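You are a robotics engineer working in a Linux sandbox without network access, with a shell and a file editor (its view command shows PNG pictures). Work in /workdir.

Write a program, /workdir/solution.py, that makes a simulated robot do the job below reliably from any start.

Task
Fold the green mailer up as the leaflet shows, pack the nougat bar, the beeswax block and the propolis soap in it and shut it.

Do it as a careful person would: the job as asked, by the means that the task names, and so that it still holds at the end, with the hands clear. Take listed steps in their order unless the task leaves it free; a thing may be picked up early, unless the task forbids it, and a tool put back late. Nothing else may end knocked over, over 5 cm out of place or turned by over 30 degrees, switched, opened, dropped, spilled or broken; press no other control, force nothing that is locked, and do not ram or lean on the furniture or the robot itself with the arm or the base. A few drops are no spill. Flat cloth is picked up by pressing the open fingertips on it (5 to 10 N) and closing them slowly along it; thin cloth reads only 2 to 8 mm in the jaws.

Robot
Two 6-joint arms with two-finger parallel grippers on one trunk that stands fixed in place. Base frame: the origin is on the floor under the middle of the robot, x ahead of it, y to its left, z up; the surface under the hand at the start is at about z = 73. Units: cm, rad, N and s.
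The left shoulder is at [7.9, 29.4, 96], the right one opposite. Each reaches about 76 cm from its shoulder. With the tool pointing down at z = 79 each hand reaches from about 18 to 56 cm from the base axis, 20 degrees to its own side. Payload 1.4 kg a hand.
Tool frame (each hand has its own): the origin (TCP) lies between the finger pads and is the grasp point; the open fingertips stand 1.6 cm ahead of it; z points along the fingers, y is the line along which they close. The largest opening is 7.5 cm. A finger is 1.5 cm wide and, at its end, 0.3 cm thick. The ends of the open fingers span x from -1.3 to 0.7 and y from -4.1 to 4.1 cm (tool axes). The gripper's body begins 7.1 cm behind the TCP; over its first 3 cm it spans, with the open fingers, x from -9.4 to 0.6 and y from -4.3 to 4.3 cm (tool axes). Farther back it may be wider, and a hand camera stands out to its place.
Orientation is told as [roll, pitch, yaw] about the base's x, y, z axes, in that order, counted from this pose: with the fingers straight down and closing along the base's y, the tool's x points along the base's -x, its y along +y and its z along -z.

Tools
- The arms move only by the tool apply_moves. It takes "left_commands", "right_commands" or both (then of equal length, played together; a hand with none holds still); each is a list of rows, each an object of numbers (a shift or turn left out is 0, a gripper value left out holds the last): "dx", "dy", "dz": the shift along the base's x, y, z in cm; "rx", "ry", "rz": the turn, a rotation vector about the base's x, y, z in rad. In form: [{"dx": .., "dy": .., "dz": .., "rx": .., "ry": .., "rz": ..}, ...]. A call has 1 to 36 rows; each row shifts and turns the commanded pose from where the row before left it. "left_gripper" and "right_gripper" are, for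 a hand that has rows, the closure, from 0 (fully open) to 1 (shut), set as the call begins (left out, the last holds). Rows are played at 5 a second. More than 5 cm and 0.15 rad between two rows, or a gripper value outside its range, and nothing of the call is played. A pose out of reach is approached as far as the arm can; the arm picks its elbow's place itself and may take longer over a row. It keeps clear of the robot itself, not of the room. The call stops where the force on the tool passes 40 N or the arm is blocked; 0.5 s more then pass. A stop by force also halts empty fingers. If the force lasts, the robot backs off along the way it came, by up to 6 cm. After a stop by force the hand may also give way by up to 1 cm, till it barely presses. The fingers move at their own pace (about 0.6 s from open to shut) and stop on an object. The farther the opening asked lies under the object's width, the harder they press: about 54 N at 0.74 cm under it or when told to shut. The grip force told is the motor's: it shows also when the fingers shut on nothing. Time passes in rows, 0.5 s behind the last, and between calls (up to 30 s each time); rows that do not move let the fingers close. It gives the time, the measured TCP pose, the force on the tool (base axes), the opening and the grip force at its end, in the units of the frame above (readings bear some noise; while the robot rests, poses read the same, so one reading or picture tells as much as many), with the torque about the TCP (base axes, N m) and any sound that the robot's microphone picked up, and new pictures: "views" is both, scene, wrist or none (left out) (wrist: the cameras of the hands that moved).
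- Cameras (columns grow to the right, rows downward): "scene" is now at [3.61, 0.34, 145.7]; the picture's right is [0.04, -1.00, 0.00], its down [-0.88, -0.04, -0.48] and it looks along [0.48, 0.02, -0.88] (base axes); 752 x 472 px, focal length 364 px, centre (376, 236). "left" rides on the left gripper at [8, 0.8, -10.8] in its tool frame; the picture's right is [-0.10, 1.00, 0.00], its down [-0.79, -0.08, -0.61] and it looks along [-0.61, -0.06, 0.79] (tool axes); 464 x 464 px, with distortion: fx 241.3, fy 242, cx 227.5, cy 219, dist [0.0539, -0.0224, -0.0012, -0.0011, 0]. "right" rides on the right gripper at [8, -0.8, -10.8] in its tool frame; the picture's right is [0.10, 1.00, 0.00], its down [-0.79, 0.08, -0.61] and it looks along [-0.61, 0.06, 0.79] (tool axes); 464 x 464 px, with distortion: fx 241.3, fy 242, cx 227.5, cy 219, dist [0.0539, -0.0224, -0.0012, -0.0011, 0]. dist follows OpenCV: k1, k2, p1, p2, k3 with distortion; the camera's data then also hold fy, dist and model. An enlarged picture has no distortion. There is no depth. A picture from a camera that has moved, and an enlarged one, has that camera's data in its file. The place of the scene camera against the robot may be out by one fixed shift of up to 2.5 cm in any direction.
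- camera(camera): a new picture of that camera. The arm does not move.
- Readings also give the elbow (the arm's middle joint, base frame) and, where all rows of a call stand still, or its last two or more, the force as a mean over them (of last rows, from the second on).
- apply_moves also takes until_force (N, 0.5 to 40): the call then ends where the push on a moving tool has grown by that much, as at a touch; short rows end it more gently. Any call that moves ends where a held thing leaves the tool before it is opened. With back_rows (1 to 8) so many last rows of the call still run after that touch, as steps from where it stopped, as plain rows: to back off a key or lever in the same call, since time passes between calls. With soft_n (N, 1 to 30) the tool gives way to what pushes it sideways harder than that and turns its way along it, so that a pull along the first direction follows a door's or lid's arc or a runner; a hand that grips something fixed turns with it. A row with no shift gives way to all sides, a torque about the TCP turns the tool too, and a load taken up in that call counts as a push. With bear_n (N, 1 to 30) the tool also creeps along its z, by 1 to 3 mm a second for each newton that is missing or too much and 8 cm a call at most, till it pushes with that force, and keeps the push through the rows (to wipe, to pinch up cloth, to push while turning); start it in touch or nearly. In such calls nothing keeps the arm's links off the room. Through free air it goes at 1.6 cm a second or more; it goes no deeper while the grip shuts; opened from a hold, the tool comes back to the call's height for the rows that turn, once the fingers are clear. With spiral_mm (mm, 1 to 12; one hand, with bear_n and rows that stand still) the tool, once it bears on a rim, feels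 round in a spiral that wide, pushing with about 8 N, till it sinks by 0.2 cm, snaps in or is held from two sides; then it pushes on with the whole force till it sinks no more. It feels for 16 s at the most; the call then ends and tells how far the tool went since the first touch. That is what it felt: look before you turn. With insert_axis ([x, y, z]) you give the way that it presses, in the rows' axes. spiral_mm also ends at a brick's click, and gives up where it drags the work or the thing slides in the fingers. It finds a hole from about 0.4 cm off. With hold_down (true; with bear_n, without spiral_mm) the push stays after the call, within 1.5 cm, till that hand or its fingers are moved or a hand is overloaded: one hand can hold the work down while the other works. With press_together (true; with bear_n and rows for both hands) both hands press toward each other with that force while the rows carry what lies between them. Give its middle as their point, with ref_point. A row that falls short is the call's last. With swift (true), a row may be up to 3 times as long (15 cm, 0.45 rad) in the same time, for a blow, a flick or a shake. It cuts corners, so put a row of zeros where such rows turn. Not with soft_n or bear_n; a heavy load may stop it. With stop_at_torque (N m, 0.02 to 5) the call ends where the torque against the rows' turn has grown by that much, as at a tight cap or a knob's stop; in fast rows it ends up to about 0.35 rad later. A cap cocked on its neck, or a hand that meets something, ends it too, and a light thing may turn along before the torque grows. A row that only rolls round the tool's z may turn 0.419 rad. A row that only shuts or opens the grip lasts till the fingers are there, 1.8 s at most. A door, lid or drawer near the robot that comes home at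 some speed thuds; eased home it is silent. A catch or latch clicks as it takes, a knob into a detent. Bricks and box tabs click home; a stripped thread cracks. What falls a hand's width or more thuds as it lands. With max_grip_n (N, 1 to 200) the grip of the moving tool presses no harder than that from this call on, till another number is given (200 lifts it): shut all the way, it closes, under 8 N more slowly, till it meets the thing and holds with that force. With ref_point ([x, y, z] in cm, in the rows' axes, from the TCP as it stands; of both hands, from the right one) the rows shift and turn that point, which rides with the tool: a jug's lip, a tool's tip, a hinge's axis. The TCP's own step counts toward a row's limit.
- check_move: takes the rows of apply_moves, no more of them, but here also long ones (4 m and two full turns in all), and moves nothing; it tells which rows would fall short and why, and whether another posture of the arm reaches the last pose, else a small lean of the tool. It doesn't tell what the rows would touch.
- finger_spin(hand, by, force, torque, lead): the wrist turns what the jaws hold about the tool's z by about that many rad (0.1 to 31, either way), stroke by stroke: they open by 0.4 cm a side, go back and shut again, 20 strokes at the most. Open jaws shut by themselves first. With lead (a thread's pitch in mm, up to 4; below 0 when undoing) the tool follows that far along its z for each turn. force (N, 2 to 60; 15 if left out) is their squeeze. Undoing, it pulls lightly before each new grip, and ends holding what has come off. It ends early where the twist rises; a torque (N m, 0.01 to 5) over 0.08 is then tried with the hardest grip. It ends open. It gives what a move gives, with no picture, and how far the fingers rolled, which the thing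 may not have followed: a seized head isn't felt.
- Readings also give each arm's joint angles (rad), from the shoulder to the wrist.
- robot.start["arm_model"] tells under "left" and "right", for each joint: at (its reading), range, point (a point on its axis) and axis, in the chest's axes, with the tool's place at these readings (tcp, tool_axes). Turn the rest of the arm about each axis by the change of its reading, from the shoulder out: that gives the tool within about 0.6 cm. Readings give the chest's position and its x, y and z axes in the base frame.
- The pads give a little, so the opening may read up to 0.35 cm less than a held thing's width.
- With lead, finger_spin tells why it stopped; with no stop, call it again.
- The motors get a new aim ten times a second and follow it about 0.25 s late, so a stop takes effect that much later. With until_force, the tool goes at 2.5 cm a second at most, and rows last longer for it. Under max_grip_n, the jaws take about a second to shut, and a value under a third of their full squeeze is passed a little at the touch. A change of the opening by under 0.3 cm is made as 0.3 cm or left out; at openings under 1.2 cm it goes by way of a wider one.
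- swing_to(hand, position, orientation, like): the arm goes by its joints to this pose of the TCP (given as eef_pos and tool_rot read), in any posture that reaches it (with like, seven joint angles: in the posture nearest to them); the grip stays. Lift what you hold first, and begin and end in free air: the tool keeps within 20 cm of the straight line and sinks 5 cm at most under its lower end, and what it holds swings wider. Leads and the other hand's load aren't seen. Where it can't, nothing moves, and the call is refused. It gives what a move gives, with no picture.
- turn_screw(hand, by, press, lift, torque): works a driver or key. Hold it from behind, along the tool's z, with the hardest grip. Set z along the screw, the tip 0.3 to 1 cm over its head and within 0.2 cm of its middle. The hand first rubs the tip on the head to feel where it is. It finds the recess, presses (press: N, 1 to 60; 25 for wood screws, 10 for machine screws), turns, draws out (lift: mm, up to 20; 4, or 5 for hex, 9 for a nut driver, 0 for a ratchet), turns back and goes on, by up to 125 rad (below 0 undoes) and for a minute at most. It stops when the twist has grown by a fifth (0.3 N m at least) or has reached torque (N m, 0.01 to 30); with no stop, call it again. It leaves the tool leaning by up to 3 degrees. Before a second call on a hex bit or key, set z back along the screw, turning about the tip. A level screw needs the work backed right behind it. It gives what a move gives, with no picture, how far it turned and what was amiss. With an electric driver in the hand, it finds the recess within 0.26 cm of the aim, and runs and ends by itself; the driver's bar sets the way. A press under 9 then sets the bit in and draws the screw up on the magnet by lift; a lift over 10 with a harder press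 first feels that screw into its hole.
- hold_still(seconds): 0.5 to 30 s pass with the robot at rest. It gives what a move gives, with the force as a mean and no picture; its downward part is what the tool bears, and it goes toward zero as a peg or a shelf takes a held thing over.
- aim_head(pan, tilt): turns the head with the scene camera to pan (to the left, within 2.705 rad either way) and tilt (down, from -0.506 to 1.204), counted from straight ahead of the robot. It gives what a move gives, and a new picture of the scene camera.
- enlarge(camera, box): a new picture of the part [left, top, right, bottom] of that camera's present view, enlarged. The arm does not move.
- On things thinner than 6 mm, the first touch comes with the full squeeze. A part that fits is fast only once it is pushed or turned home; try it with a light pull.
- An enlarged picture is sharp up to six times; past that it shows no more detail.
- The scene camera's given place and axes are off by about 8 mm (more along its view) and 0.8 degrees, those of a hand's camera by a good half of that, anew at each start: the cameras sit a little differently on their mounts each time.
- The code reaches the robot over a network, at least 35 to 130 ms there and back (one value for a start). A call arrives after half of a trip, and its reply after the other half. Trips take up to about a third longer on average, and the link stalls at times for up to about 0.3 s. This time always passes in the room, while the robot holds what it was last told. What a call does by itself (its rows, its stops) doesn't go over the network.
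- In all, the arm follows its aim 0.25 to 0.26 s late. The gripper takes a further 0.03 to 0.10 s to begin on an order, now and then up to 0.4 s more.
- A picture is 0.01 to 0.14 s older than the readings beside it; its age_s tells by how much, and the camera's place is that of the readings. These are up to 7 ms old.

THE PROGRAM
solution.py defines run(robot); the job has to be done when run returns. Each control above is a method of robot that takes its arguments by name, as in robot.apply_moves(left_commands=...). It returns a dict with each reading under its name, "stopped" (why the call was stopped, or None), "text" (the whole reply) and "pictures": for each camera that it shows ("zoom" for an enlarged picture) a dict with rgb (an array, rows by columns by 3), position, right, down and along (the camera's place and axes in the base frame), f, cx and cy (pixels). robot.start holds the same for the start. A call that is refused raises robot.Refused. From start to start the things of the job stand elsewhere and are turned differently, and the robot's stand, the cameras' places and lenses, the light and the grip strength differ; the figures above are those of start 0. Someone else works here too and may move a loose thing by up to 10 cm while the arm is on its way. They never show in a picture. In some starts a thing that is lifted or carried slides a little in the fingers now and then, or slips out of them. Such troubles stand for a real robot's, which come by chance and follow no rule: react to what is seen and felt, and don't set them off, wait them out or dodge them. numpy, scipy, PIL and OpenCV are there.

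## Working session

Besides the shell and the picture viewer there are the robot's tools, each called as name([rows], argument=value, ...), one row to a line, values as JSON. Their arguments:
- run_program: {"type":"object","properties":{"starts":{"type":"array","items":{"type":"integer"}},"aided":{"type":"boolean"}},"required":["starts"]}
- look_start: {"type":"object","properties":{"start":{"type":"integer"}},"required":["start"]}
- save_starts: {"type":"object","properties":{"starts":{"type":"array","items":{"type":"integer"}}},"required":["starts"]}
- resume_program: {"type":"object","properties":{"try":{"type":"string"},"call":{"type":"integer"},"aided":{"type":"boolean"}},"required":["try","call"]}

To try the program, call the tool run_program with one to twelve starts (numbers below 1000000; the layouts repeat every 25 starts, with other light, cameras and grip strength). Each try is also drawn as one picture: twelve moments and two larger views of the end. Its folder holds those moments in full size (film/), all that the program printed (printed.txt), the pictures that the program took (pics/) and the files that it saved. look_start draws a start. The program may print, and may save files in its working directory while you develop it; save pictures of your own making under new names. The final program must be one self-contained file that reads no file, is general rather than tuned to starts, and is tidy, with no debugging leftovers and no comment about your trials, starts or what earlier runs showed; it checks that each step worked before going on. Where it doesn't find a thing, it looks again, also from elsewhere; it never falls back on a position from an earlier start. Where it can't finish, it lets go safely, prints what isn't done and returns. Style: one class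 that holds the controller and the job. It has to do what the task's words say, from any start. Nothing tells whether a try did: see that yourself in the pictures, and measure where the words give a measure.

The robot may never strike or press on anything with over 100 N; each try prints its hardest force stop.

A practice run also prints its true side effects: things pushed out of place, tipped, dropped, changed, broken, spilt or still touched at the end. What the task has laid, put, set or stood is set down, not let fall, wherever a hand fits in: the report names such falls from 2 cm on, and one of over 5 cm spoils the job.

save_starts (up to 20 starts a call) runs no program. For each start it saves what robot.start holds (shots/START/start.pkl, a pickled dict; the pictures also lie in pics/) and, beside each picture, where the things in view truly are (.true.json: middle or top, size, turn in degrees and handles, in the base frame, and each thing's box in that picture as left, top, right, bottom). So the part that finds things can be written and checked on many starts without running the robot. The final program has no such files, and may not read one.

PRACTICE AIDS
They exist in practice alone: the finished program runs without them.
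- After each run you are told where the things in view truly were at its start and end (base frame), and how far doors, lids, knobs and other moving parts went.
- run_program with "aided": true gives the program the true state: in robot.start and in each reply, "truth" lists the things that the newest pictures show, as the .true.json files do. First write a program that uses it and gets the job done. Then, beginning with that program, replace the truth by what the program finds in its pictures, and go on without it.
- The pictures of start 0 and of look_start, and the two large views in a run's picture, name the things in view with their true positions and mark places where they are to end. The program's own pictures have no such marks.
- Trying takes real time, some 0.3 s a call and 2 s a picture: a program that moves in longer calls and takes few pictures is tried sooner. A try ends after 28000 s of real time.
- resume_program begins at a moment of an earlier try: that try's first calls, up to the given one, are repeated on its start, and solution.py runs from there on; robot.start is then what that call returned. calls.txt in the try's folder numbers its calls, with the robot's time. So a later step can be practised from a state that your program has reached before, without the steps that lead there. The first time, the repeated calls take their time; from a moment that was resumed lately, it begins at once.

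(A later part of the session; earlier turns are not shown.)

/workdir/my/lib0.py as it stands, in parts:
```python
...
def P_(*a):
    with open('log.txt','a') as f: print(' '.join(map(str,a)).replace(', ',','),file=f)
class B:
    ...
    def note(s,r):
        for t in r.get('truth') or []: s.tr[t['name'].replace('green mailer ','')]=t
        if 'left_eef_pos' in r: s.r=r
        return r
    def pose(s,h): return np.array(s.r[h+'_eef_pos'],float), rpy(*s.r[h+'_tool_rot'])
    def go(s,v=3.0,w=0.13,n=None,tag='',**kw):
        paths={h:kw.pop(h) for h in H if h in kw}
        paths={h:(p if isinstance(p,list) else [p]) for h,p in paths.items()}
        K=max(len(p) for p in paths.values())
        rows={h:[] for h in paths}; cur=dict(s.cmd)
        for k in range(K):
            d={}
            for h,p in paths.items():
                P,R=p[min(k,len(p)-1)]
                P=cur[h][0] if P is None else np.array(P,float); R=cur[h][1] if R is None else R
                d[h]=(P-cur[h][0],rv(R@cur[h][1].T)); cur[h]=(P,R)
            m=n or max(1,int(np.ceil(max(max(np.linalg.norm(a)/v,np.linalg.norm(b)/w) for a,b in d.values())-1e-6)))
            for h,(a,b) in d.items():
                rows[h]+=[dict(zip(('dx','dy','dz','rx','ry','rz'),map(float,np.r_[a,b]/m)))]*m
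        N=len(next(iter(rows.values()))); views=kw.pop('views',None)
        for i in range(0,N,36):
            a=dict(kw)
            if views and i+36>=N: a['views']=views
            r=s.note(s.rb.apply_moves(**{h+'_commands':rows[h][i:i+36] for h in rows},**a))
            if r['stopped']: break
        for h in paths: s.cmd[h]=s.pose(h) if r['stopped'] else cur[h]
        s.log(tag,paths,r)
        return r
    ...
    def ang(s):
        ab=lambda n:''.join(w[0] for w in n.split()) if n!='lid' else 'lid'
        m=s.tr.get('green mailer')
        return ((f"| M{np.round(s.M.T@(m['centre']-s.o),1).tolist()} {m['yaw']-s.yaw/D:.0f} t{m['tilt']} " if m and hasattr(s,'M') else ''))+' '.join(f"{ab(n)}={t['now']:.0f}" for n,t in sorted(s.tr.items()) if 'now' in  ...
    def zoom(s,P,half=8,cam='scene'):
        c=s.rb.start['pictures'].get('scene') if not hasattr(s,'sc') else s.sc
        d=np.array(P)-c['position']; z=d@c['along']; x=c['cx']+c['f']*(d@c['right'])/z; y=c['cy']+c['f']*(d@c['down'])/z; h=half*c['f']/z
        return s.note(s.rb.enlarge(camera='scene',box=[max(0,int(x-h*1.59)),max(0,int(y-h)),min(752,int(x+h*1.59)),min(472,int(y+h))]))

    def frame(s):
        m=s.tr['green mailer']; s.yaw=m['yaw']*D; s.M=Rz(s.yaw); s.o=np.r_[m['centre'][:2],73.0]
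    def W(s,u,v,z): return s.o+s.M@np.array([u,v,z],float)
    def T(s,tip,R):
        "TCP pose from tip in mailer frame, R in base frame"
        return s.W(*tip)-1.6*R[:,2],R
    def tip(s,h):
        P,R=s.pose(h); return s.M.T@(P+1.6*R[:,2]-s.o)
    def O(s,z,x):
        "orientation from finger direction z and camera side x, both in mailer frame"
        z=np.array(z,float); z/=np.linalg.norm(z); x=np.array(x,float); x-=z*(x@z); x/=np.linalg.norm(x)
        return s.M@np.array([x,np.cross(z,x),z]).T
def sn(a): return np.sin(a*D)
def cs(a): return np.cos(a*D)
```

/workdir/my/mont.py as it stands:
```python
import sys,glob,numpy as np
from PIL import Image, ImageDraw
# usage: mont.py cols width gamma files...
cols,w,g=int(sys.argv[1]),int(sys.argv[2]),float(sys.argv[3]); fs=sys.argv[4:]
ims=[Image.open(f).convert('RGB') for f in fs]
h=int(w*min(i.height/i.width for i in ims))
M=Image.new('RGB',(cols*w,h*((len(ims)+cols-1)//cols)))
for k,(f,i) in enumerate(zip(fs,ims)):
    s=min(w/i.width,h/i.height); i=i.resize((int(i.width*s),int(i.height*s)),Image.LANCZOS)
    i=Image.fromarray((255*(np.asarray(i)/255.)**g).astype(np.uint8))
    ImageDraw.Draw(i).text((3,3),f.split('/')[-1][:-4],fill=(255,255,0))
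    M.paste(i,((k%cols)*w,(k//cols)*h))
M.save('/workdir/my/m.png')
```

```bash
cd /workdir; R=$(ls -d runs/* | tail -1); cat $R/log.txt; python3 my/mont.py 3 500 0.6 $R/pics/*zoom.png
```

```text
[2.7] over l: [-1.09,-6.15,3.0] e[-0.09,-0.15,-0.0] F[1,1,1] r: [13.69,-6.06,3.27] e[0.19,0.24,0.26] F[1,0,2]  | M[0.0,0.0,0.1] 0 t0 
[4.0] down l: [-0.93,-6.19,0.09] e[0.05,-0.17,0.68] F[-5,-1,13] r: [13.44,-6.24,0.16] e[-0.05,0.07,0.45] F[6,-1,14]  | M[0.0,0.0,0.2] 0 t0 
[6.1] in r: [13.14,-6.43,0.1] e[1.74,-0.12,0.05] F[22,4,29]  | M[0.0,0.0,0.2] 0 t0 
[7.8] 30 r: [11.01,-6.38,1.33] e[0.22,-0.08,-0.36] F[0,1,-1]  | M[0.0,0.0,0.2] 0 t0 
[9.6] 60 r: [9.64,-6.25,2.76] e[0.03,0.05,-0.11] F[1,0,-1]  | M[0.0,0.0,0.2] 0 t0 
[11.3] rel r: [13.91,-6.16,3.0] e[-0.1,0.14,0.0] F[-1,2,-2]  | M[0.0,0.0,0.2] 0 t0 
[14.7] to90 r: [7.92,-6.26,3.3] e[-0.07,0.04,-0.01] F[1,-1,1]  | M[0.1,0.0,0.2] 0 t0 
[16.7] rel r: [14.05,-6.12,4.12] e[0.05,0.18,0.12] F[-1,0,2]  | M[0.1,0.0,0.2] 0 t0 
[20.3] to110 r: [6.76,-6.29,3.18] e[-0.15,0.01,0.07] F[1,-4,2]  | M[0.1,0.0,0.2] 0 t0 
[22.2] rel r: [13.94,-6.34,4.07] e[-0.06,-0.04,0.07] F[0,2,-1]  | M[0.1,0.0,0.2] 0 t0 
[25.8] to130 r: [5.86,-6.31,2.7] e[-0.08,-0.0,0.14] F[1,-1,1]  | M[0.1,0.0,0.2] 0 t0 
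[28.1] rel r: [13.94,-6.33,4.15] e[-0.07,-0.03,0.15] F[-1,-1,2]  | M[0.1,0.0,0.2] 0 t0 
[33.0] to150 r: [5.1,-6.24,1.92] e[-0.12,0.06,0.21] F[2,-2,1]  | M[0.1,0.0,0.2] 0 t0 
[35.4] rel r: [14.02,-5.98,4.29] e[0.02,0.31,0.29] F[-1,2,-1]  | M[0.1,0.0,0.2] 0 t0 
[40.4] to170 r: [4.68,-6.33,0.78] e[-0.16,-0.03,0.12] F[1,-1,1]  | M[0.1,0.0,0.2] 0 t0 
[43.1] rel r: [13.91,-6.28,4.12] e[-0.09,0.02,0.12] F[1,1,1]  | M[0.1,0.0,0.2] 0 t0 
| M[0.2,0.0,0.2] 0 t0 
| M[0.2,0.0,0.2] 0 t0 
| M[0.2,-0.1,0.2] 0 t0 
```

View /workdir/my/m.png

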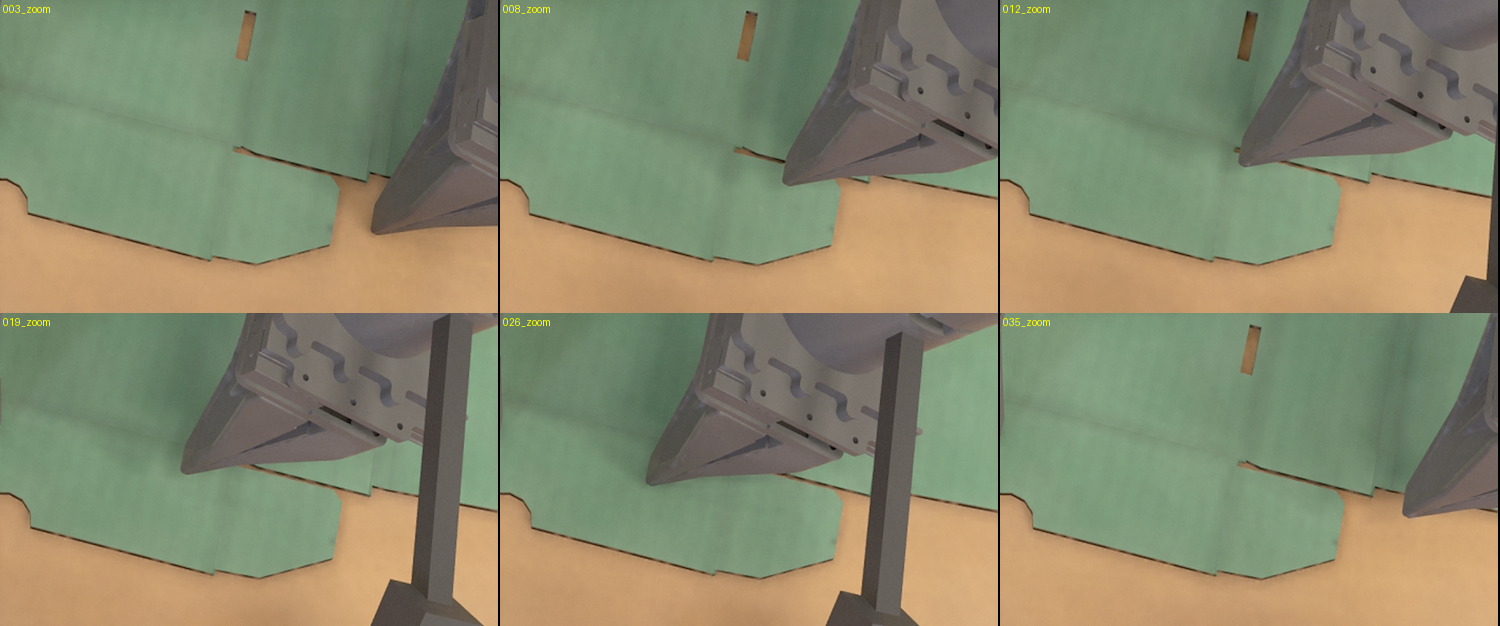

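```bash
cd /workdir; cat > my/e3.py <<'EOF'
def run(robot):
    b=B(robot); b.frame()
    RL=b.O([sn(25),0,-cs(25)],[0,-1,0]); RR=b.O([-sn(5),0,-cs(5)],[0,-1,0])
    b.go(left=b.T([-3,-6,3],RL),right=b.T([13.0,-6.3,3],RR),left_gripper=1,right_gripper=1,tag='over')
    b.go(left=b.T([-3,-6,-0.6],RL),right=b.T([13.0,-6.3,-0.6],RR),v=1,tag='down')
    z=b.tip('right')[2]
    b.go(right=[b.T([13,-6.3,z-0.05],RR),b.T([11.0,-6.3,z-0.05],RR)],v=0.4,tag='in')
    b.zoom(b.W(8,-6,1),6)
    def arc(a,r): return b.T([8+r*cs(a),-6.3,0.0+r*sn(a)],RR)
    b.go(right=[arc(a,3.1) for a in (5,10,20,30)],v=0.5,tag='30')
    b.go(right=[arc(a,3.1) for a in (40,50,60)],v=0.5,tag='60')
    b.zoom(b.W(8,-6,1),6)
    b.go(right=[b.T([14,-6.3,3],RR)],v=1,tag='rel')
    RR=b.O([-sn(30),0,-cs(30)],[0,-1,0])
    for A in (90,110,130,150,170):
        b.go(right=[b.T([14,-6.3,0.7],RR),b.T([11.5,-6.3,0.7],RR)]+[arc(a,3.2) for a in np.linspace(25,A,8)],v=1,tag=f'to{A}')
        if A in (90,130,170): b.zoom(b.W(8,-6,1),6)
        b.go(right=[arc(A-10,5.5),arc(90,7),b.T([14,-6.3,4],RR)],v=2,tag='rel')
    for k in range(2):
        b.note(robot.hold_still(seconds=10)); P_(b.ang())
    b.zoom(b.W(8,-6,1),6)
EOF
cat my/lib0.py my/e3.py > solution.py
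```

```text
(no output)
```

run_program(starts=[10], aided=true)

```text
start 10: the program ran to its end; ended at 63 s after 24 calls; force stops 0; side effects: parcel front is still touched; picture: runs/011_start10/film.png
truly, at the start (base frame, cm): green mailer middle [41.4, -1.3, 73.1], turned -98.0 degrees; nougat bar middle [40.6, 29.1, 73.8], turned -138.0 degrees; green mailer inside top [41.8, -1.3, 73.3], turned -98.0 degrees; beeswax block middle [58.7, 29.0, 73.8], turned -22.0 degrees; propolis soap middle [34.1, -27.5, 73.9], turned 160.0 degrees; green mailer right front ear middle [33.2, -10.2, 73.1], turned to -0.0 degrees (shut 90.0, open 0.0); green mailer front wall middle [34.4, -0.3, 73.1], turned to 0.0 degrees (shut 90.0, open 0.0); green mailer left front ear middle [35.9, 9.6, 73.1], turned to -0.0 degrees (shut 90.0, open 0.0); green mailer left inner wall middle [43.6, 14.7, 73.1], turned to 0.0 degrees (shut 90.0, open 0.0); green mailer left wall top middle [43.2, 12.1, 73.1], turned to -0.0 degrees (shut 90.0, open 0.0); green mailer right outer wall middle [39.9, -11.9, 73.1], turned to -0.0 degrees (shut 90.0, open 0.0); green mailer left outer wall middle [42.9, 9.4, 73.1], turned to -0.0 degrees (shut 90.0, open 0.0); green mailer right wall top middle [39.5, -14.6, 73.1], turned to -0.0 degrees (shut 90.0, open 0.0); green mailer right inner wall middle [39.2, -17.2, 73.1], turned to 0.0 degrees (shut 90.0, open 0.0); green mailer left back ear middle [49.6, 7.7, 73.1], turned to 0.0 degrees (shut 90.0, open 0.0); green mailer right back ear middle [46.9, -12.1, 73.1], turned to 0.0 degrees (shut 90.0, open 0.0)
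truly, at the end (base frame, cm): green mailer middle [41.3, -1.5, 73.2], turned -98.0 degrees; nougat bar middle [40.6, 29.1, 73.8], turned -138.0 degrees; green mailer inside top [41.7, -1.6, 73.3], turned -98.0 degrees; beeswax block middle [58.7, 29.0, 73.8], turned -22.0 degrees; propolis soap middle [34.1, -27.5, 73.9], turned 160.0 degrees; green mailer front wall middle [34.4, -0.5, 73.1], turned to 0.0 degrees (shut 90.0, open 0.0); green mailer left front ear middle [35.9, 9.3, 73.2], turned to 0.0 degrees (shut 90.0, open 0.0); green mailer right front ear middle [33.2, -10.4, 73.2], turned to 0.0 degrees (shut 90.0, open 0.0); green mailer right inner wall middle [39.1, -17.5, 73.2], turned to -0.0 degrees (shut 90.0, open 0.0); green mailer right wall top middle [39.5, -14.9, 73.2], turned to -0.0 degrees (shut 90.0, open 0.0); green mailer right outer wall middle [39.9, -12.2, 73.2], turned to 0.0 degrees (shut 90.0, open 0.0); green mailer left outer wall middle [42.8, 9.2, 73.2], turned to 0.0 degrees (shut 90.0, open 0.0); green mailer left wall top middle [43.2, 11.9, 73.2], turned to -0.0 degrees (shut 90.0, open 0.0); green mailer back wall middle [48.3, -2.5, 73.2], turned to -0.0 degrees (shut 90.0, open 0.0); green mailer left inner wall middle [43.5, 14.5, 73.2], turned to -0.0 degrees (shut 90.0, open 0.0); green mailer left back ear middle [49.5, 7.4, 73.2], turned to 0.0 degrees (shut 90.0, open 0.0)
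truly, parts that move: green mailer right front ear turns from 90 (shut) to 0 (open) degrees: -0 at the start, -0 to -0 on the way, 0 at the end; green mailer front wall turns from 90 (shut) to 0 (open) degrees: 0 at the start, 0 to 0 on the way, 0 at the end; green mailer left front ear turns from 90 (shut) to 0 (open) degrees: -0 at the start, -0 to -0 on the way, 0 at the end; green mailer left inner wall turns from 90 (shut) to 0 (open) degrees: 0 at the start, 0 to 0 on the way, -0 at the end; green mailer left wall top turns from 90 (shut) to 0 (open) degrees: -0 at the start, -0 to -0 on the way, -0 at the end; green mailer right outer wall turns from 90 (shut) to 0 (open) degrees: -0 at the start, -0 to -0 on the way, 0 at the end; green mailer left outer wall turns from 90 (shut) to 0 (open) degrees: -0 at the start, -0 to -0 on the way, 0 at the end; green mailer right wall top turns from 90 (shut) to 0 (open) degrees: -0 at the start, -0 to -0 on the way, -0 at the end
```

```bash
cd /workdir; R=$(ls -d runs/* | tail -1); cat $R/log.txt; python3 my/mont.py 3 400 0.6 $R/pics/*zoom.png
```

```text
[2.6] over l: [-3.06,-6.12,2.97] e[-0.06,-0.13,-0.03] F[-1,-3,2] r: [13.22,-6.13,3.24] e[0.21,0.17,0.24] F[1,-1,2]  | M[0.0,0.0,0.1] 0 t0 
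[4.0] down l: [-2.94,-6.14,0.07] e[0.03,-0.13,0.66] F[-6,-2,14] r: [13.09,-6.21,-0.07] e[0.08,0.1,0.53] F[2,0,14]  | M[0.0,0.0,0.2] 0 t0 
[5.9] in r: [12.84,-6.28,0.01] e[1.72,0.01,0.14] F[7,1,7]  | M[0.0,0.0,0.2] 0 t0 
[7.8] 30 r: [11.22,-6.54,1.3] e[0.51,-0.24,-0.24] F[-1,1,-1]  | M[0.0,0.0,0.2] 0 t0 
[9.6] 60 r: [9.69,-6.22,2.61] e[0.13,0.08,-0.08] F[1,-1,0]  | M[0.0,0.0,0.2] 0 t0 
[11.2] rel r: [14.02,-6.28,2.91] e[0.01,0.02,-0.09] F[-2,3,0]  | M[0.0,0.0,0.2] 0 t0 
[14.8] to90 r: [7.89,-6.26,3.13] e[-0.1,0.04,-0.08] F[1,-2,1]  | M[0.1,0.0,0.2] 0 t0 
[16.9] rel r: [14.13,-6.11,3.97] e[0.13,0.19,-0.03] F[0,-2,2]  | M[0.1,0.0,0.2] 0 t0 
[20.4] to110 r: [6.88,-6.27,3.01] e[-0.02,0.04,-0.0] F[1,-3,2]  | M[0.1,0.0,0.2] 0 t0 
[22.4] rel r: [14.01,-6.35,3.94] e[0.01,-0.05,-0.06] F[0,0,2]  | M[0.1,0.0,0.2] 0 t0 
[26.0] to130 r: [5.97,-6.26,2.48] e[0.03,0.05,0.02] F[1,-2,1]  | M[0.1,0.0,0.2] 0 t0 
[28.2] rel r: [14.09,-6.32,4.11] e[0.08,-0.02,0.11] F[-1,1,0]  | M[0.1,0.0,0.2] 0 t0 
[31.8] to150 r: [5.2,-6.33,1.61] e[-0.02,-0.03,0.0] F[2,-3,2]  | M[0.1,0.0,0.2] 0 t0 
[34.2] rel r: [14.09,-6.0,4.18] e[0.09,0.29,0.18] F[0,1,2]  | M[0.1,0.0,0.2] 0 t0 
[39.2] to170 r: [4.85,-6.4,0.66] e[0.01,-0.1,0.1] F[3,-3,4]  | M[0.1,0.0,0.2] 0 t0 
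[41.8] rel r: [14.12,-6.32,4.0] e[0.11,-0.02,0.0] F[0,1,1]  | M[0.2,0.0,0.2] 0 t0 
| M[0.2,-0.1,0.2] 0 t0 
| M[0.2,-0.1,0.2] 0 t0 
```

View /workdir/my/m.png

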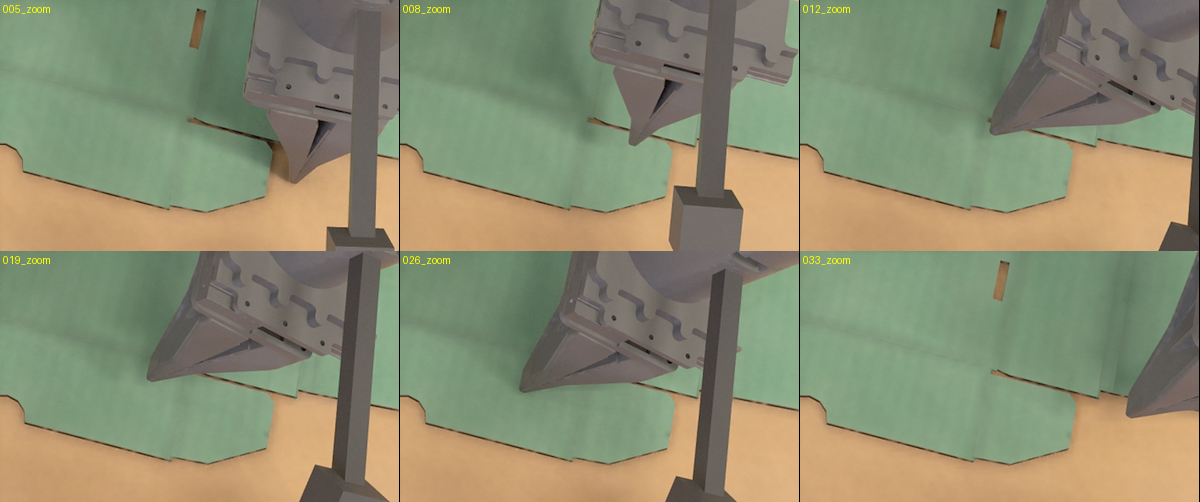

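```bash
cd /workdir; cat > my/e3.py <<'EOF'
def run(robot):
    b=B(robot); b.frame()
    RL=b.O([sn(35),0,-cs(35)],[0,-1,0])
    def catch(u0,r,v,tr):
        RR=b.O([sn(tr),0,-cs(tr)],[0,-1,0])
        b.go(right=b.T([u0+r+0.9,v,3],RR),tag='over')
        b.go(right=b.T([u0+r+0.9,v,-0.5],RR),v=1,tag='down')
        z=b.tip('right')[2]
        for d in (0,0.8,1.5,2.2):
            b.go(right=[b.T([u0+r-d,v,z-0.15],RR)],v=0.4,tag='in')
        b.zoom(b.W(u0+r,v,1),4)
        def arc(a,k): return b.T([u0+r*cs(a)-k,v,z+r*sn(a)],RR)
        b.go(right=[arc(0,2),arc(10,1.5),arc(20,1.3),arc(30,1.2)],v=0.5,tag='30')
        b.go(right=[arc(40,1),arc(50,0.8),arc(60,0.6)],v=0.5,tag='60')
        b.zoom(b.W(u0+r,v,1),4)
        b.go(right=[b.T([u0+r+2,v,4],RR)],v=1,tag='rel')
    b.go(left=b.T([-6,-3,3],RL),left_gripper=1,right=(None,None),right_gripper=1,tag='over')
    b.go(left=b.T([-6,-3,-0.6],RL),v=1,tag='down')
    catch(8,4.3,-6.3,10)
    def arc(a,r): return b.T([8+r*cs(a),-6.3,0.0+r*sn(a)],RR)
    RR=b.O([-sn(30),0,-cs(30)],[0,-1,0])
    for A in (90,115,140,165):
        b.go(right=[b.T([14,-6.3,0.7],RR),b.T([11.5,-6.3,0.7],RR)]+[arc(a,3.2) for a in np.linspace(25,A,8)],v=1,tag=f'to{A}')
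        if A in (115,165): b.zoom(b.W(8,-6,1),6)
        b.go(right=[arc(A-10,5.5),arc(90,7),b.T([14,-6.3,4],RR)],v=2,tag='rel')
    b.note(robot.hold_still(seconds=10)); P_(b.ang())
    b.go(right=b.T([14,-6.3,8],RR))
    catch(8,4.3,6.6,0)
    catch(7.2,3.95,15,20)
EOF
cat my/lib0.py my/e3.py > solution.py
```

```text
(no output)
```

run_program(starts=[10], aided=true)

```text
start 10: the program ran to its end; ended at 79 s after 47 calls; force stops 0; side effects: parcel is still touched; picture: runs/012_start10/film.png
truly, at the start (base frame, cm): green mailer middle [41.4, -1.3, 73.1], turned -98.0 degrees; nougat bar middle [40.6, 29.1, 73.8], turned -138.0 degrees; green mailer inside top [41.8, -1.3, 73.3], turned -98.0 degrees; beeswax block middle [58.7, 29.0, 73.8], turned -22.0 degrees; propolis soap middle [34.1, -27.5, 73.9], turned 160.0 degrees; green mailer right front ear middle [33.2, -10.2, 73.1], turned to -0.0 degrees (shut 90.0, open 0.0); green mailer front wall middle [34.4, -0.3, 73.1], turned to 0.0 degrees (shut 90.0, open 0.0); green mailer left front ear middle [35.9, 9.6, 73.1], turned to -0.0 degrees (shut 90.0, open 0.0); green mailer left inner wall middle [43.6, 14.7, 73.1], turned to 0.0 degrees (shut 90.0, open 0.0); green mailer left wall top middle [43.2, 12.1, 73.1], turned to -0.0 degrees (shut 90.0, open 0.0); green mailer right outer wall middle [39.9, -11.9, 73.1], turned to -0.0 degrees (shut 90.0, open 0.0); green mailer left outer wall middle [42.9, 9.4, 73.1], turned to -0.0 degrees (shut 90.0, open 0.0); green mailer right wall top middle [39.5, -14.6, 73.1], turned to -0.0 degrees (shut 90.0, open 0.0); green mailer right inner wall middle [39.2, -17.2, 73.1], turned to 0.0 degrees (shut 90.0, open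 0.0); green mailer left back ear middle [49.6, 7.7, 73.1], turned to 0.0 degrees (shut 90.0, open 0.0); green mailer right back ear middle [46.9, -12.1, 73.1], turned to 0.0 degrees (shut 90.0, open 0.0)
truly, at the end (base frame, cm): green mailer middle [41.3, -1.4, 73.1], turned -98.0 degrees; nougat bar middle [40.6, 29.1, 73.8], turned -138.0 degrees; green mailer inside top [41.7, -1.5, 73.3], turned -98.0 degrees; beeswax block middle [58.7, 29.0, 73.8], turned -22.0 degrees; propolis soap middle [34.1, -27.5, 73.9], turned 160.0 degrees; green mailer left front ear middle [35.9, 9.4, 73.2], turned to 0.0 degrees (shut 90.0, open 0.0); green mailer left outer wall middle [42.8, 9.2, 73.2], turned to 0.0 degrees (shut 90.0, open 0.0); green mailer left wall top middle [43.2, 11.9, 73.2], turned to -0.0 degrees (shut 90.0, open 0.0); green mailer front wall middle [34.4, -0.5, 73.2], turned to 0.0 degrees (shut 90.0, open 0.0); green mailer right back ear middle [46.8, -12.3, 73.2], turned to 0.0 degrees (shut 90.0, open 0.0); green mailer right lid wing middle [54.0, -12.2, 73.2], turned to 0.0 degrees (shut 90.0, open 0.0); green mailer left inner wall middle [43.5, 14.5, 73.2], turned to -0.0 degrees (shut 90.0, open 0.0); green mailer left back ear middle [49.5, 7.5, 73.2], turned to 0.0 degrees (shut 90.0, open 0.0); green mailer right inner wall middle [39.1, -17.4, 73.2], turned to -0.0 degrees (shut 90.0, open 0.0); green mailer right wall top middle [39.5, -14.8, 73.2], turned to -0.0 degrees (shut 90.0, open 0.0); green mailer back wall middle [48.3, -2.4, 73.2], turned to -0.0 degrees (shut 90.0, open 0.0)
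truly, parts that move: green mailer right front ear turns from 90 (shut) to 0 (open) degrees: -0 at the start, -0 to 2.7 on the way, 2.2 at the end; green mailer front wall turns from 90 (shut) to 0 (open) degrees: 0 at the start, 0 to 0 on the way, 0 at the end; green mailer left front ear turns from 90 (shut) to 0 (open) degrees: -0 at the start, -0 to -0 on the way, 0 at the end; green mailer left inner wall turns from 90 (shut) to 0 (open) degrees: 0 at the start, 0 to 0 on the way, -0 at the end; green mailer left wall top turns from 90 (shut) to 0 (open) degrees: -0 at the start, -0 to -0 on the way, -0 at the end; green mailer right outer wall turns from 90 (shut) to 0 (open) degrees: -0 at the start, -0 to -0 on the way, 0 at the end; green mailer left outer wall turns from 90 (shut) to 0 (open) degrees: -0 at the start, -0 to -0 on the way, 0 at the end; green mailer right wall top turns from 90 (shut) to 0 (open) degrees: -0 at the start, -0 to -0 on the way, -0 at the end
```

```bash
cd /workdir; R=$(ls -d runs/* | tail -1); cat $R/log.txt; python3 my/mont.py 4 400 0.6 $R/pics/*zoom.png
```

```text
[2.4] over l: [-6.02,-3.22,3.03] e[-0.02,-0.22,0.03] F[0,-4,2] r: [7.35,-13.91,23.71] e[0.0,0.0,0.01] F[1,1,0]  | M[0.0,0.0,0.1] 0 t0 
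[3.8] down l: [-5.89,-3.27,0.12] e[0.07,-0.25,0.7] F[-3,-2,9]  | M[0.0,0.0,0.1] 0 t0 
[5.9] over r: [13.12,-6.31,3.07] e[-0.08,-0.01,0.07] F[1,-3,1]  | M[0.0,0.0,0.1] 0 t0 
[7.3] down r: [13.18,-6.26,-0.05] e[-0.01,0.04,0.45] F[0,-2,10]  | M[0.0,0.0,0.1] 0 t0 
[8.5] in r: [12.92,-6.38,0.02] e[0.59,-0.08,0.21] F[4,-1,4]  | M[0.0,0.0,0.1] 0 t0 
[9.6] in r: [12.29,-6.43,0.01] e[0.74,-0.13,0.2] F[3,-1,2]  | M[0.0,0.0,0.1] 0 t0 
[10.6] in r: [11.98,-6.66,0.05] e[1.1,-0.35,0.23] F[6,-2,1]  | M[0.1,-0.1,0.1] 0 t0 
[11.5] in r: [11.87,-7.02,0.06] e[1.65,-0.69,0.23] F[9,-4,2]  | M[0.1,-0.2,0.1] -1 t0 
[13.6] 30 r: [10.85,-6.29,2.01] e[0.31,0.01,-0.1] F[0,0,0]  | M[0.1,-0.2,0.1] -1 t0 rfe=3
[15.4] 60 r: [9.78,-6.16,3.59] e[0.22,0.13,-0.09] F[0,1,-1]  | M[0.1,-0.2,0.1] -1 t0 rfe=3
[17.0] rel r: [14.32,-6.32,3.94] e[0.02,-0.02,-0.06] F[-3,3,-1]  | M[0.1,-0.2,0.1] -1 t0 rfe=3
[21.0] to90 r: [8.12,-6.22,3.23] e[0.12,0.08,0.02] F[0,-1,0]  | M[0.1,-0.2,0.1] -1 t0 rfe=3
[23.0] rel r: [14.04,-6.22,4.1] e[0.03,0.07,0.1] F[-1,0,1]  | M[0.1,-0.2,0.1] -1 t0 rfe=3
[26.5] to115 r: [6.62,-6.39,2.9] e[-0.03,-0.09,-0.01] F[2,-3,2]  | M[0.1,-0.2,0.1] -1 t0 rfe=3
[28.8] rel r: [14.17,-6.01,3.91] e[0.16,0.28,-0.09] F[0,0,1]  | M[0.1,-0.2,0.1] -1 t0 rfe=3
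[32.4] to140 r: [5.59,-6.35,2.29] e[0.05,-0.05,0.23] F[3,-2,2]  | M[0.1,-0.2,0.1] -1 t0 rfe=2
[34.7] rel r: [14.07,-6.29,3.83] e[0.06,-0.0,-0.17] F[-1,2,-1]  | M[0.1,-0.2,0.1] -1 t0 rfe=2
[39.7] to165 r: [4.86,-6.24,0.91] e[-0.05,0.06,0.08] F[1,-1,1]  | M[0.1,-0.2,0.1] -1 t0 rfe=2
[42.4] rel r: [14.12,-6.15,4.2] e[0.11,0.14,0.2] F[1,0,1]  | M[0.1,-0.2,0.1] -1 t0 rfe=2
| M[0.2,-0.2,0.1] -1 t0 rfe=2
[53.9]  r: [14.03,-6.1,7.8] e[0.02,0.19,-0.2] F[0,-1,-2]  | M[0.2,-0.2,0.1] -1 t0 rfe=2
[55.5] over r: [13.17,6.69,2.92] e[-0.02,0.1,-0.08] F[3,-5,1]  | M[0.2,-0.2,0.1] -1 t0 rfe=2
[56.9] down r: [13.12,6.77,-0.05] e[-0.07,0.17,0.45] F[3,-3,6]  | M[0.2,-0.2,0.1] -1 t0 rfe=2
[58.0] in r: [12.7,6.69,0.04] e[0.38,0.09,0.24] F[-1,7,4]  | M[0.2,-0.2,0.1] -1 t0 rfe=2
[59.1] in r: [12.32,6.68,-0.02] e[0.77,0.08,0.18] F[7,-5,4]  | M[0.2,-0.2,0.1] -1 t0 rfe=2
[60.1] in r: [12.25,6.64,-0.02] e[1.35,0.05,0.18] F[8,-3,4]  | M[0.2,-0.2,0.1] -1 t0 rfe=2
[61.1] in r: [12.17,6.64,-0.02] e[1.93,0.04,0.17] F[10,-5,4]  | M[0.2,-0.2,0.2] -1 t0 rfe=2
[63.1] 30 r: [10.59,6.71,2.02] e[0.06,0.11,-0.08] F[-2,5,-1]  | M[0.1,-0.1,0.1] 0 t0 rfe=2
[64.9] 60 r: [9.55,6.77,3.67] e[-0.01,0.16,-0.0] F[-2,4,-1]  | M[0.1,-0.1,0.1] 0 t0 rfe=2
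[66.6] rel r: [14.34,6.53,4.06] e[0.03,-0.07,0.06] F[0,2,-1]  | M[0.1,-0.1,0.1] 0 t0 rfe=2
[67.7] over r: [12.96,11.47,3.56] e[1.14,-3.55,0.63] F[2,-4,2]  <right hand out of reach,approached as far as the arm can=row 2 (row 2: joint 4 at its end (1 is at the shoulder); short by 0.8 cm and 0.035 rad)> | M[0.1,-0.1,0.1] 0 t0 rfe=2
[69.0] down r: [13.12,11.39,0.01] e[1.3,-3.62,0.58] F[3,-5,3]  | M[0.1,-0.1,0.1] 0 t0 rfe=2
[70.2] in r: [12.41,11.38,0.18] e[1.49,-3.63,0.38] F[2,-2,1]  <right hand out of reach,approached as far as the arm can=row 3 (row 3: the arm can't take that pose from this posture; short by 0.4 cm and 0.0 rad)> | M[0.1,-0.1,0.1] 0 t0 rfe=2
[71.2] in r: [12.12,11.26,0.22] e[2.0,-3.75,0.42] F[1,-1,1]  <right hand out of reach,approached as far as the arm can=row 2 (row 2: the arm can't take that pose from this posture; short by 0.5 cm and 0.0 rad)> | M[0.1,-0.1,0.1] 0 t0 rfe=2
[72.2] in r: [11.77,11.06,0.24] e[2.34,-3.95,0.44] F[1,0,1]  <right hand out of reach,approached as far as the arm can=row 2 (row 2: the arm can't take that pose from this posture; short by 0.4 cm and 0.0 rad)> | M[0.1,-0.1,0.1] 0 t0 rfe=2
[73.2] in r: [11.47,10.92,0.17] e[2.75,-4.09,0.37] F[-1,0,0]  <right hand out of reach,approached as far as the arm can=row 2 (row 2: the arm can't take that pose from this posture; short by 0.4 cm and 0.0 rad)> | M[0.1,-0.1,0.1] 0 t0 rfe=2
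[75.2] 30 r: [11.81,11.08,2.3] e[2.62,-3.93,0.38] F[1,0,1]  | M[0.1,-0.1,0.1] 0 t0 rfe=2
[77.0] 60 r: [11.58,10.62,3.03] e[3.22,-4.38,-0.34] F[0,1,-3]  <right hand out of reach,approached as far as the arm can=row 6 (row 6: joint 4 at its end (1 is at the shoulder); short by 0.5 cm and 0.0 rad)> | M[0.1,-0.1,0.1] 0 t0 rfe=2
[78.6] rel r: [15.93,10.65,3.92] e[3.01,-4.35,-0.01] F[-4,7,-2]  | M[0.1,-0.1,0.1] 0 t0 rfe=2
```

View /workdir/my/m.png

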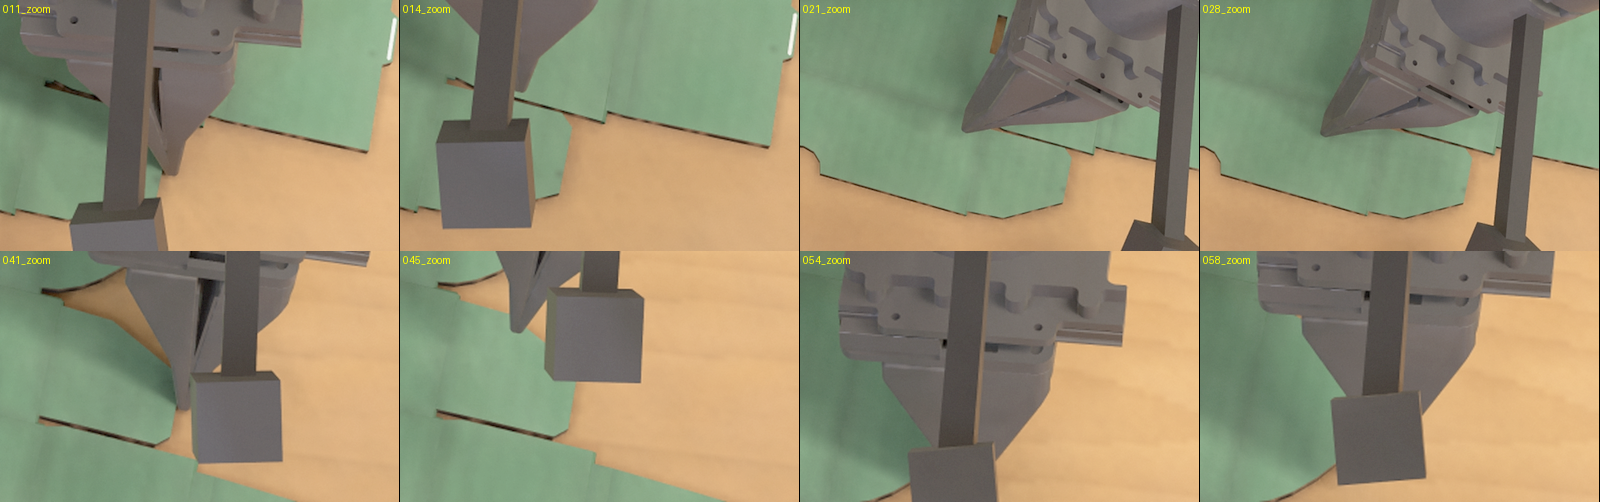

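```bash
cd /workdir; cat >> my/lib0.py <<'EOF'
def brief(b,h,name):
    P,R=b.pose(h); e=b.M.T@(P-b.cmd[h][0]); t=b.tip(h)
    return f"({t[0]:.2f},{t[2]:.2f}|{e[0]:.1f},{e[2]:.2f}|{b.tr[name]['now']:.0f})"
EOF
sed -i 's/        s.log(tag,paths,r)/        if tag or r["stopped"] or "short" in r["text"]: s.log(tag,paths,r)/' my/lib0.py
cat > my/e3.py <<'EOF'
def run(robot):
    b=B(robot); b.frame()
    RL=b.O([sn(35),0,-cs(35)],[0,-1,0])
    def catch(name,u0,r,v,tr,op):
        RR=b.O([sn(tr),0,-cs(tr)],[0,-1,0])
        off=b.M.T@RR[:,1]*op/2
        T=lambda u,z: b.T(np.array([u,v,z])+off,RR)
        b.go(right=T(u0+r+0.7,3),right_gripper=1-op/7.5)
        b.go(right=T(u0+r+0.7,-0.5),v=1)
        z=b.tip('right')[2]-off[2]
        o=[]
        for d in (0,1.2):
            b.go(right=T(u0+r-d,z-0.15),v=0.4); o.append(brief(b,'right',name))
        b.zoom(b.W(u0+r,v,0.5),3)
        for dz in (0,0.1,0.2,0.3,0.45,0.6,0.9,1.3,2):
            b.go(right=T(u0+np.sqrt(r*r-dz*dz)-1.2,z+dz),v=0.15); o.append(brief(b,'right',name))
            if dz==0.45: b.zoom(b.W(u0+r,v,0.5),3)
        b.go(right=T(u0+r+1,2.5),v=1);o.append(brief(b,'right',name))
        P_(name,tr,op,' '.join(o))
        b.go(right=T(u0+r+1,6))
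    b.go(left=b.T([-6,-1,3],RL),left_gripper=1,right=(None,None),right_gripper=1)
    b.go(left=b.T([-6,-1,-0.6],RL),v=1,tag='down')
    catch('right front ear',8,4.3,-6.3,0,0)
    catch('right back ear',8,4.3,6.6,-7,5)
    catch('right front ear',8,4.3,-6.3,-7,5)
    catch('right lid wing',7.2,3.95,15,-15,5)
EOF
cat my/lib0.py my/e3.py > solution.py
```

```text
(no output)
```

run_program(starts=[10], aided=true)

```text
start 10: the program ran to its end; ended at 71 s after 70 calls; force stops 0; side effects: parcel is still touched; picture: runs/013_start10/film.png
truly, at the start (base frame, cm): green mailer middle [41.4, -1.3, 73.1], turned -98.0 degrees; nougat bar middle [40.6, 29.1, 73.8], turned -138.0 degrees; green mailer inside top [41.8, -1.3, 73.3], turned -98.0 degrees; beeswax block middle [58.7, 29.0, 73.8], turned -22.0 degrees; propolis soap middle [34.1, -27.5, 73.9], turned 160.0 degrees; green mailer right front ear middle [33.2, -10.2, 73.1], turned to -0.0 degrees (shut 90.0, open 0.0); green mailer front wall middle [34.4, -0.3, 73.1], turned to 0.0 degrees (shut 90.0, open 0.0); green mailer left front ear middle [35.9, 9.6, 73.1], turned to -0.0 degrees (shut 90.0, open 0.0); green mailer left inner wall middle [43.6, 14.7, 73.1], turned to 0.0 degrees (shut 90.0, open 0.0); green mailer left wall top middle [43.2, 12.1, 73.1], turned to -0.0 degrees (shut 90.0, open 0.0); green mailer right outer wall middle [39.9, -11.9, 73.1], turned to -0.0 degrees (shut 90.0, open 0.0); green mailer left outer wall middle [42.9, 9.4, 73.1], turned to -0.0 degrees (shut 90.0, open 0.0); green mailer right wall top middle [39.5, -14.6, 73.1], turned to -0.0 degrees (shut 90.0, open 0.0); green mailer right inner wall middle [39.2, -17.2, 73.1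], turned to 0.0 degrees (shut 90.0, open 0.0); green mailer left back ear middle [49.6, 7.7, 73.1], turned to 0.0 degrees (shut 90.0, open 0.0); green mailer right back ear middle [46.9, -12.1, 73.1], turned to 0.0 degrees (shut 90.0, open 0.0)
truly, at the end (base frame, cm): green mailer middle [41.4, -1.5, 73.1], turned -98.0 degrees; nougat bar middle [40.6, 29.1, 73.8], turned -138.0 degrees; green mailer inside top [41.8, -1.5, 73.3], turned -98.0 degrees; beeswax block middle [58.7, 29.0, 73.8], turned -22.0 degrees; propolis soap middle [34.1, -27.5, 73.9], turned 160.0 degrees; green mailer left outer wall middle [42.8, 9.2, 73.2], turned to 0.0 degrees (shut 90.0, open 0.0); green mailer left front ear middle [35.9, 9.3, 73.2], turned to 0.0 degrees (shut 90.0, open 0.0); green mailer left wall top middle [43.2, 11.9, 73.2], turned to -0.0 degrees (shut 90.0, open 0.0); green mailer right lid wing middle [54.1, -12.2, 73.2], turned to 0.0 degrees (shut 90.0, open 0.0); green mailer left back ear middle [49.6, 7.5, 73.2], turned to 0.0 degrees (shut 90.0, open 0.0); green mailer front wall middle [34.4, -0.5, 73.2], turned to 0.0 degrees (shut 90.0, open 0.0); green mailer left inner wall middle [43.6, 14.5, 73.2], turned to -0.0 degrees (shut 90.0, open 0.0); green mailer right back ear middle [46.9, -12.3, 73.3], turned to 5.6 degrees (shut 90.0, open 0.0); green mailer back wall middle [48.4, -2.4, 73.2], turned to 0.0 degrees (shut 90.0, open 0.0); green mailer lid middle [55.2, -3.4, 73.2], turned to -0.0 degrees (shut 90.0, open 0.0); green mailer tuck flap middle [61.7, -4.3, 73.1], turned to 0.0 degrees (shut 90.0, open 0.0)
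truly, parts that move: green mailer right front ear turns from 90 (shut) to 0 (open) degrees: -0 at the start, -0 to 13.4 on the way, -0 at the end; green mailer front wall turns from 90 (shut) to 0 (open) degrees: 0 at the start, 0 to 0 on the way, 0 at the end; green mailer left front ear turns from 90 (shut) to 0 (open) degrees: -0 at the start, -0 to -0 on the way, 0 at the end; green mailer left inner wall turns from 90 (shut) to 0 (open) degrees: 0 at the start, 0 to 0 on the way, -0 at the end; green mailer left wall top turns from 90 (shut) to 0 (open) degrees: -0 at the start, -0 to -0 on the way, -0 at the end; green mailer right outer wall turns from 90 (shut) to 0 (open) degrees: -0 at the start, -0 to -0 on the way, 0 at the end; green mailer left outer wall turns from 90 (shut) to 0 (open) degrees: -0 at the start, -0 to -0 on the way, 0 at the end; green mailer right wall top turns from 90 (shut) to 0 (open) degrees: -0 at the start, -0 to -0 on the way, -0 at the end
```

```bash
cd /workdir; R=$(ls -d runs/* | tail -1); cat $R/log.txt; python3 my/mont.py 4 400 0.6 $R/pics/*zoom.png
```

```text
[3.8] down l: [-5.76,-1.24,0.14] e[0.21,-0.23,0.72] F[-2,0,8]  | M[0.1,0.0,0.1] 0 t0 
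right front ear 0 0 (12.91,-0.02|0.6,0.20|0) (12.77,-0.04|1.6,0.18|0) (12.05,0.03|0.9,0.10|-0) (12.05,0.03|0.9,-0.00|-0) (12.04,0.07|0.9,-0.06|-0) (12.03,0.09|0.9,-0.14|0) (12.02,0.18|0.9,-0.20|1) (12.02,0.32|0.9,-0.21|3) (11.94,0.72|0.9,-0.11|9) (11.89,1.09|0.9,-0.14|13) (10.76,1.66|0.1,-0.27|0) (13.27,2.35|-0.0,-0.15|0)
right back ear -7 5 (10.30,0.25|0.5,0.11|0) (9.42,0.21|0.7,0.07|0) (9.42,0.25|0.7,-0.04|0) (9.42,0.30|0.8,-0.09|0) (9.38,0.42|0.7,-0.07|2) (9.38,0.42|0.7,-0.17|2) (9.34,0.50|0.7,-0.24|2) (9.36,0.59|0.7,-0.30|4) (9.30,0.90|0.7,-0.29|8) (9.26,1.37|0.8,-0.22|14) (9.00,2.05|0.8,-0.24|24) (10.93,2.68|0.1,-0.12|6)
right front ear -7 5 (10.25,0.26|0.4,0.17|0) (10.09,0.22|1.4,0.14|0) (10.06,0.26|1.3,0.03|0) (10.09,0.30|1.4,-0.03|0) (9.37,0.36|0.7,-0.08|0) (9.37,0.39|0.7,-0.15|0) (9.36,0.45|0.7,-0.24|0) (9.36,0.55|0.7,-0.29|2) (9.31,0.95|0.7,-0.19|6) (8.88,1.27|0.4,-0.27|-0) (8.21,2.10|0.1,-0.14|-0) (10.79,2.66|-0.0,-0.14|-0)
[59.7]  r: [9.2,15.06,0.69] e[1.63,0.06,0.17] F[4,2,6]  <right hand out of reach,approached as far as the arm can=row 2 (row 2: the arm can't take that pose from this posture; short by 0.6 cm and 0.0 rad)> | M[0.2,0.0,0.1] 0 t0 rbe=6
right lid wing -15 5 (9.25,0.73|0.5,0.21|0) (9.20,0.69|1.6,0.17|0) (9.21,0.72|1.6,0.05|0) (9.21,0.77|1.6,0.00|0) (8.80,0.81|1.2,-0.06|0) (8.67,0.86|1.1,-0.11|0) (8.63,0.93|1.1,-0.19|0) (8.54,0.94|1.0,-0.33|0) (8.52,1.16|1.1,-0.41|0) (8.38,1.54|1.1,-0.43|0) (8.13,2.25|1.1,-0.42|0) (10.73,2.74|1.0,-0.40|0)
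```

View /workdir/my/m.png

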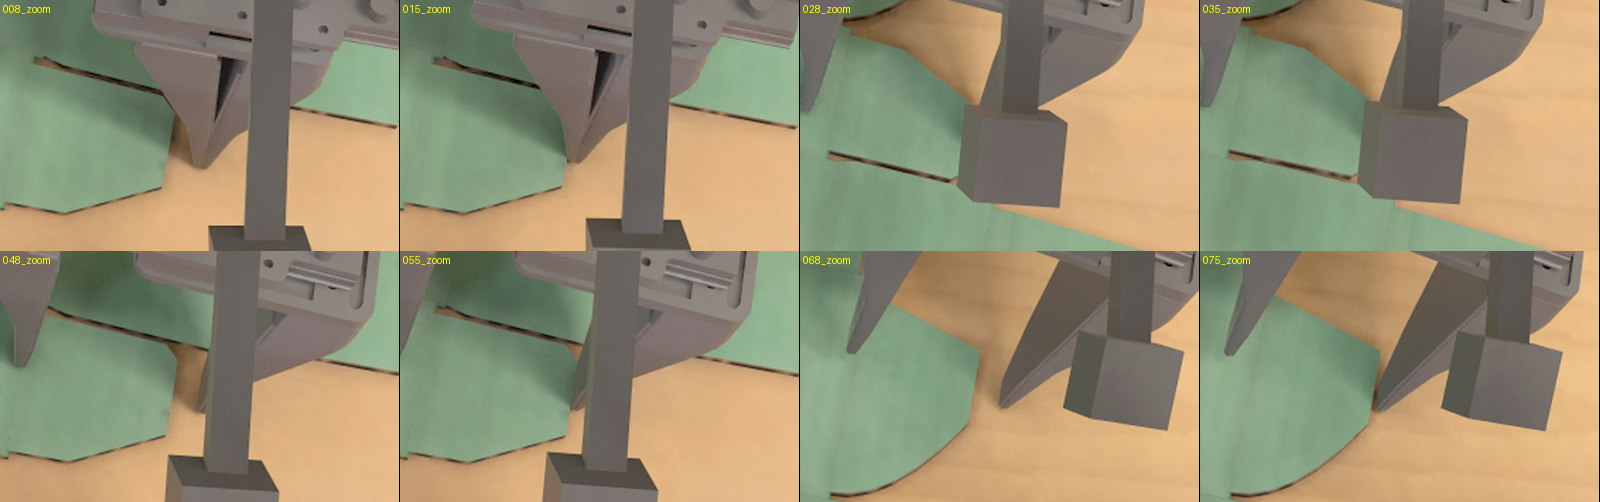

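```bash
cd /workdir; cat > my/e3.py <<'EOF'
def run(robot):
    b=B(robot); b.frame()
    RL=b.O([sn(35),0,-cs(35)],[0,-1,0])
    def catch(name,u0,r,v,tr,op):
        RR=b.O([sn(tr),0,-cs(tr)],[0,-1,0])
        off=b.M.T@RR[:,1]*op/2
        T=lambda u,z: b.T(np.array([u,v,z])+off,RR)
        b.go(right=T(u0+r+0.6,3),right_gripper=1-op/7.5)
        b.go(right=T(u0+r+0.6,-0.4),v=1)
        z=b.tip('right')[2]-off[2]
        o=[]
        b.go(right=T(u0+r-1.1,z-0.05),v=0.4); o.append(brief(b,'right',name))
        for dz in (0.1,0.2):
            b.go(right=T(u0+r-1.1,z+dz),v=0.15); o.append(brief(b,'right',name))
        b.go(right=[T(u0+np.sqrt(r*r-dz*dz)-1.1,z+dz+0.2) for dz in (0.4,1.2,2.0,2.6,3.1)],n=1); o.append(brief(b,'right',name))
        b.go(right=T(u0+r+1,3.5),v=1);o.append(brief(b,'right',name))
        P_(name,tr,op,' '.join(o))
        b.go(right=T(u0+r+1,6))
    b.go(left=b.T([-6,-1,3],RL),left_gripper=1,right=(None,None),right_gripper=1)
    b.go(left=b.T([-6,-1,-0.6],RL),v=1,tag='down')
    catch('right back ear',8,4.3,6.6,-4,5)
    catch('right front ear',8,4.3,-6.3,-4,5)
    catch('right lid wing',7.2,3.95,15,-4,5)
    RR=b.O([-sn(30),0,-cs(30)],[0,-1,0])
    for name,v in (('right back ear',6.6),('right front ear',-6.3)):
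        if b.tr[name]['now']<8: continue
        def arc(a,r): return b.T([8+r*cs(a),v,0.0+r*sn(a)],RR)
        b.go(right=b.T([14,v,5],RR),right_gripper=1)
        for A in (70,90,115,140,165):
            b.go(right=[b.T([13.5,v,0.6],RR),b.T([11.5,v,0.6],RR)]+[arc(a,3.2) for a in np.linspace(25,A,8)],v=1); a=b.tr[name]['now']; e=brief(b,'right',name)
            b.go(right=[arc(A-10,5.5),arc(90,7),b.T([14,v,4],RR)],v=2); P_(name,e,a,'->',b.tr[name]['now'])
        for k in range(2): b.note(robot.hold_still(seconds=15)); P_(b.ang())
        b.zoom(b.W(8,v,1),8)
        break
EOF
cat my/lib0.py my/e3.py > solution.py
```

```text
(no output)
```

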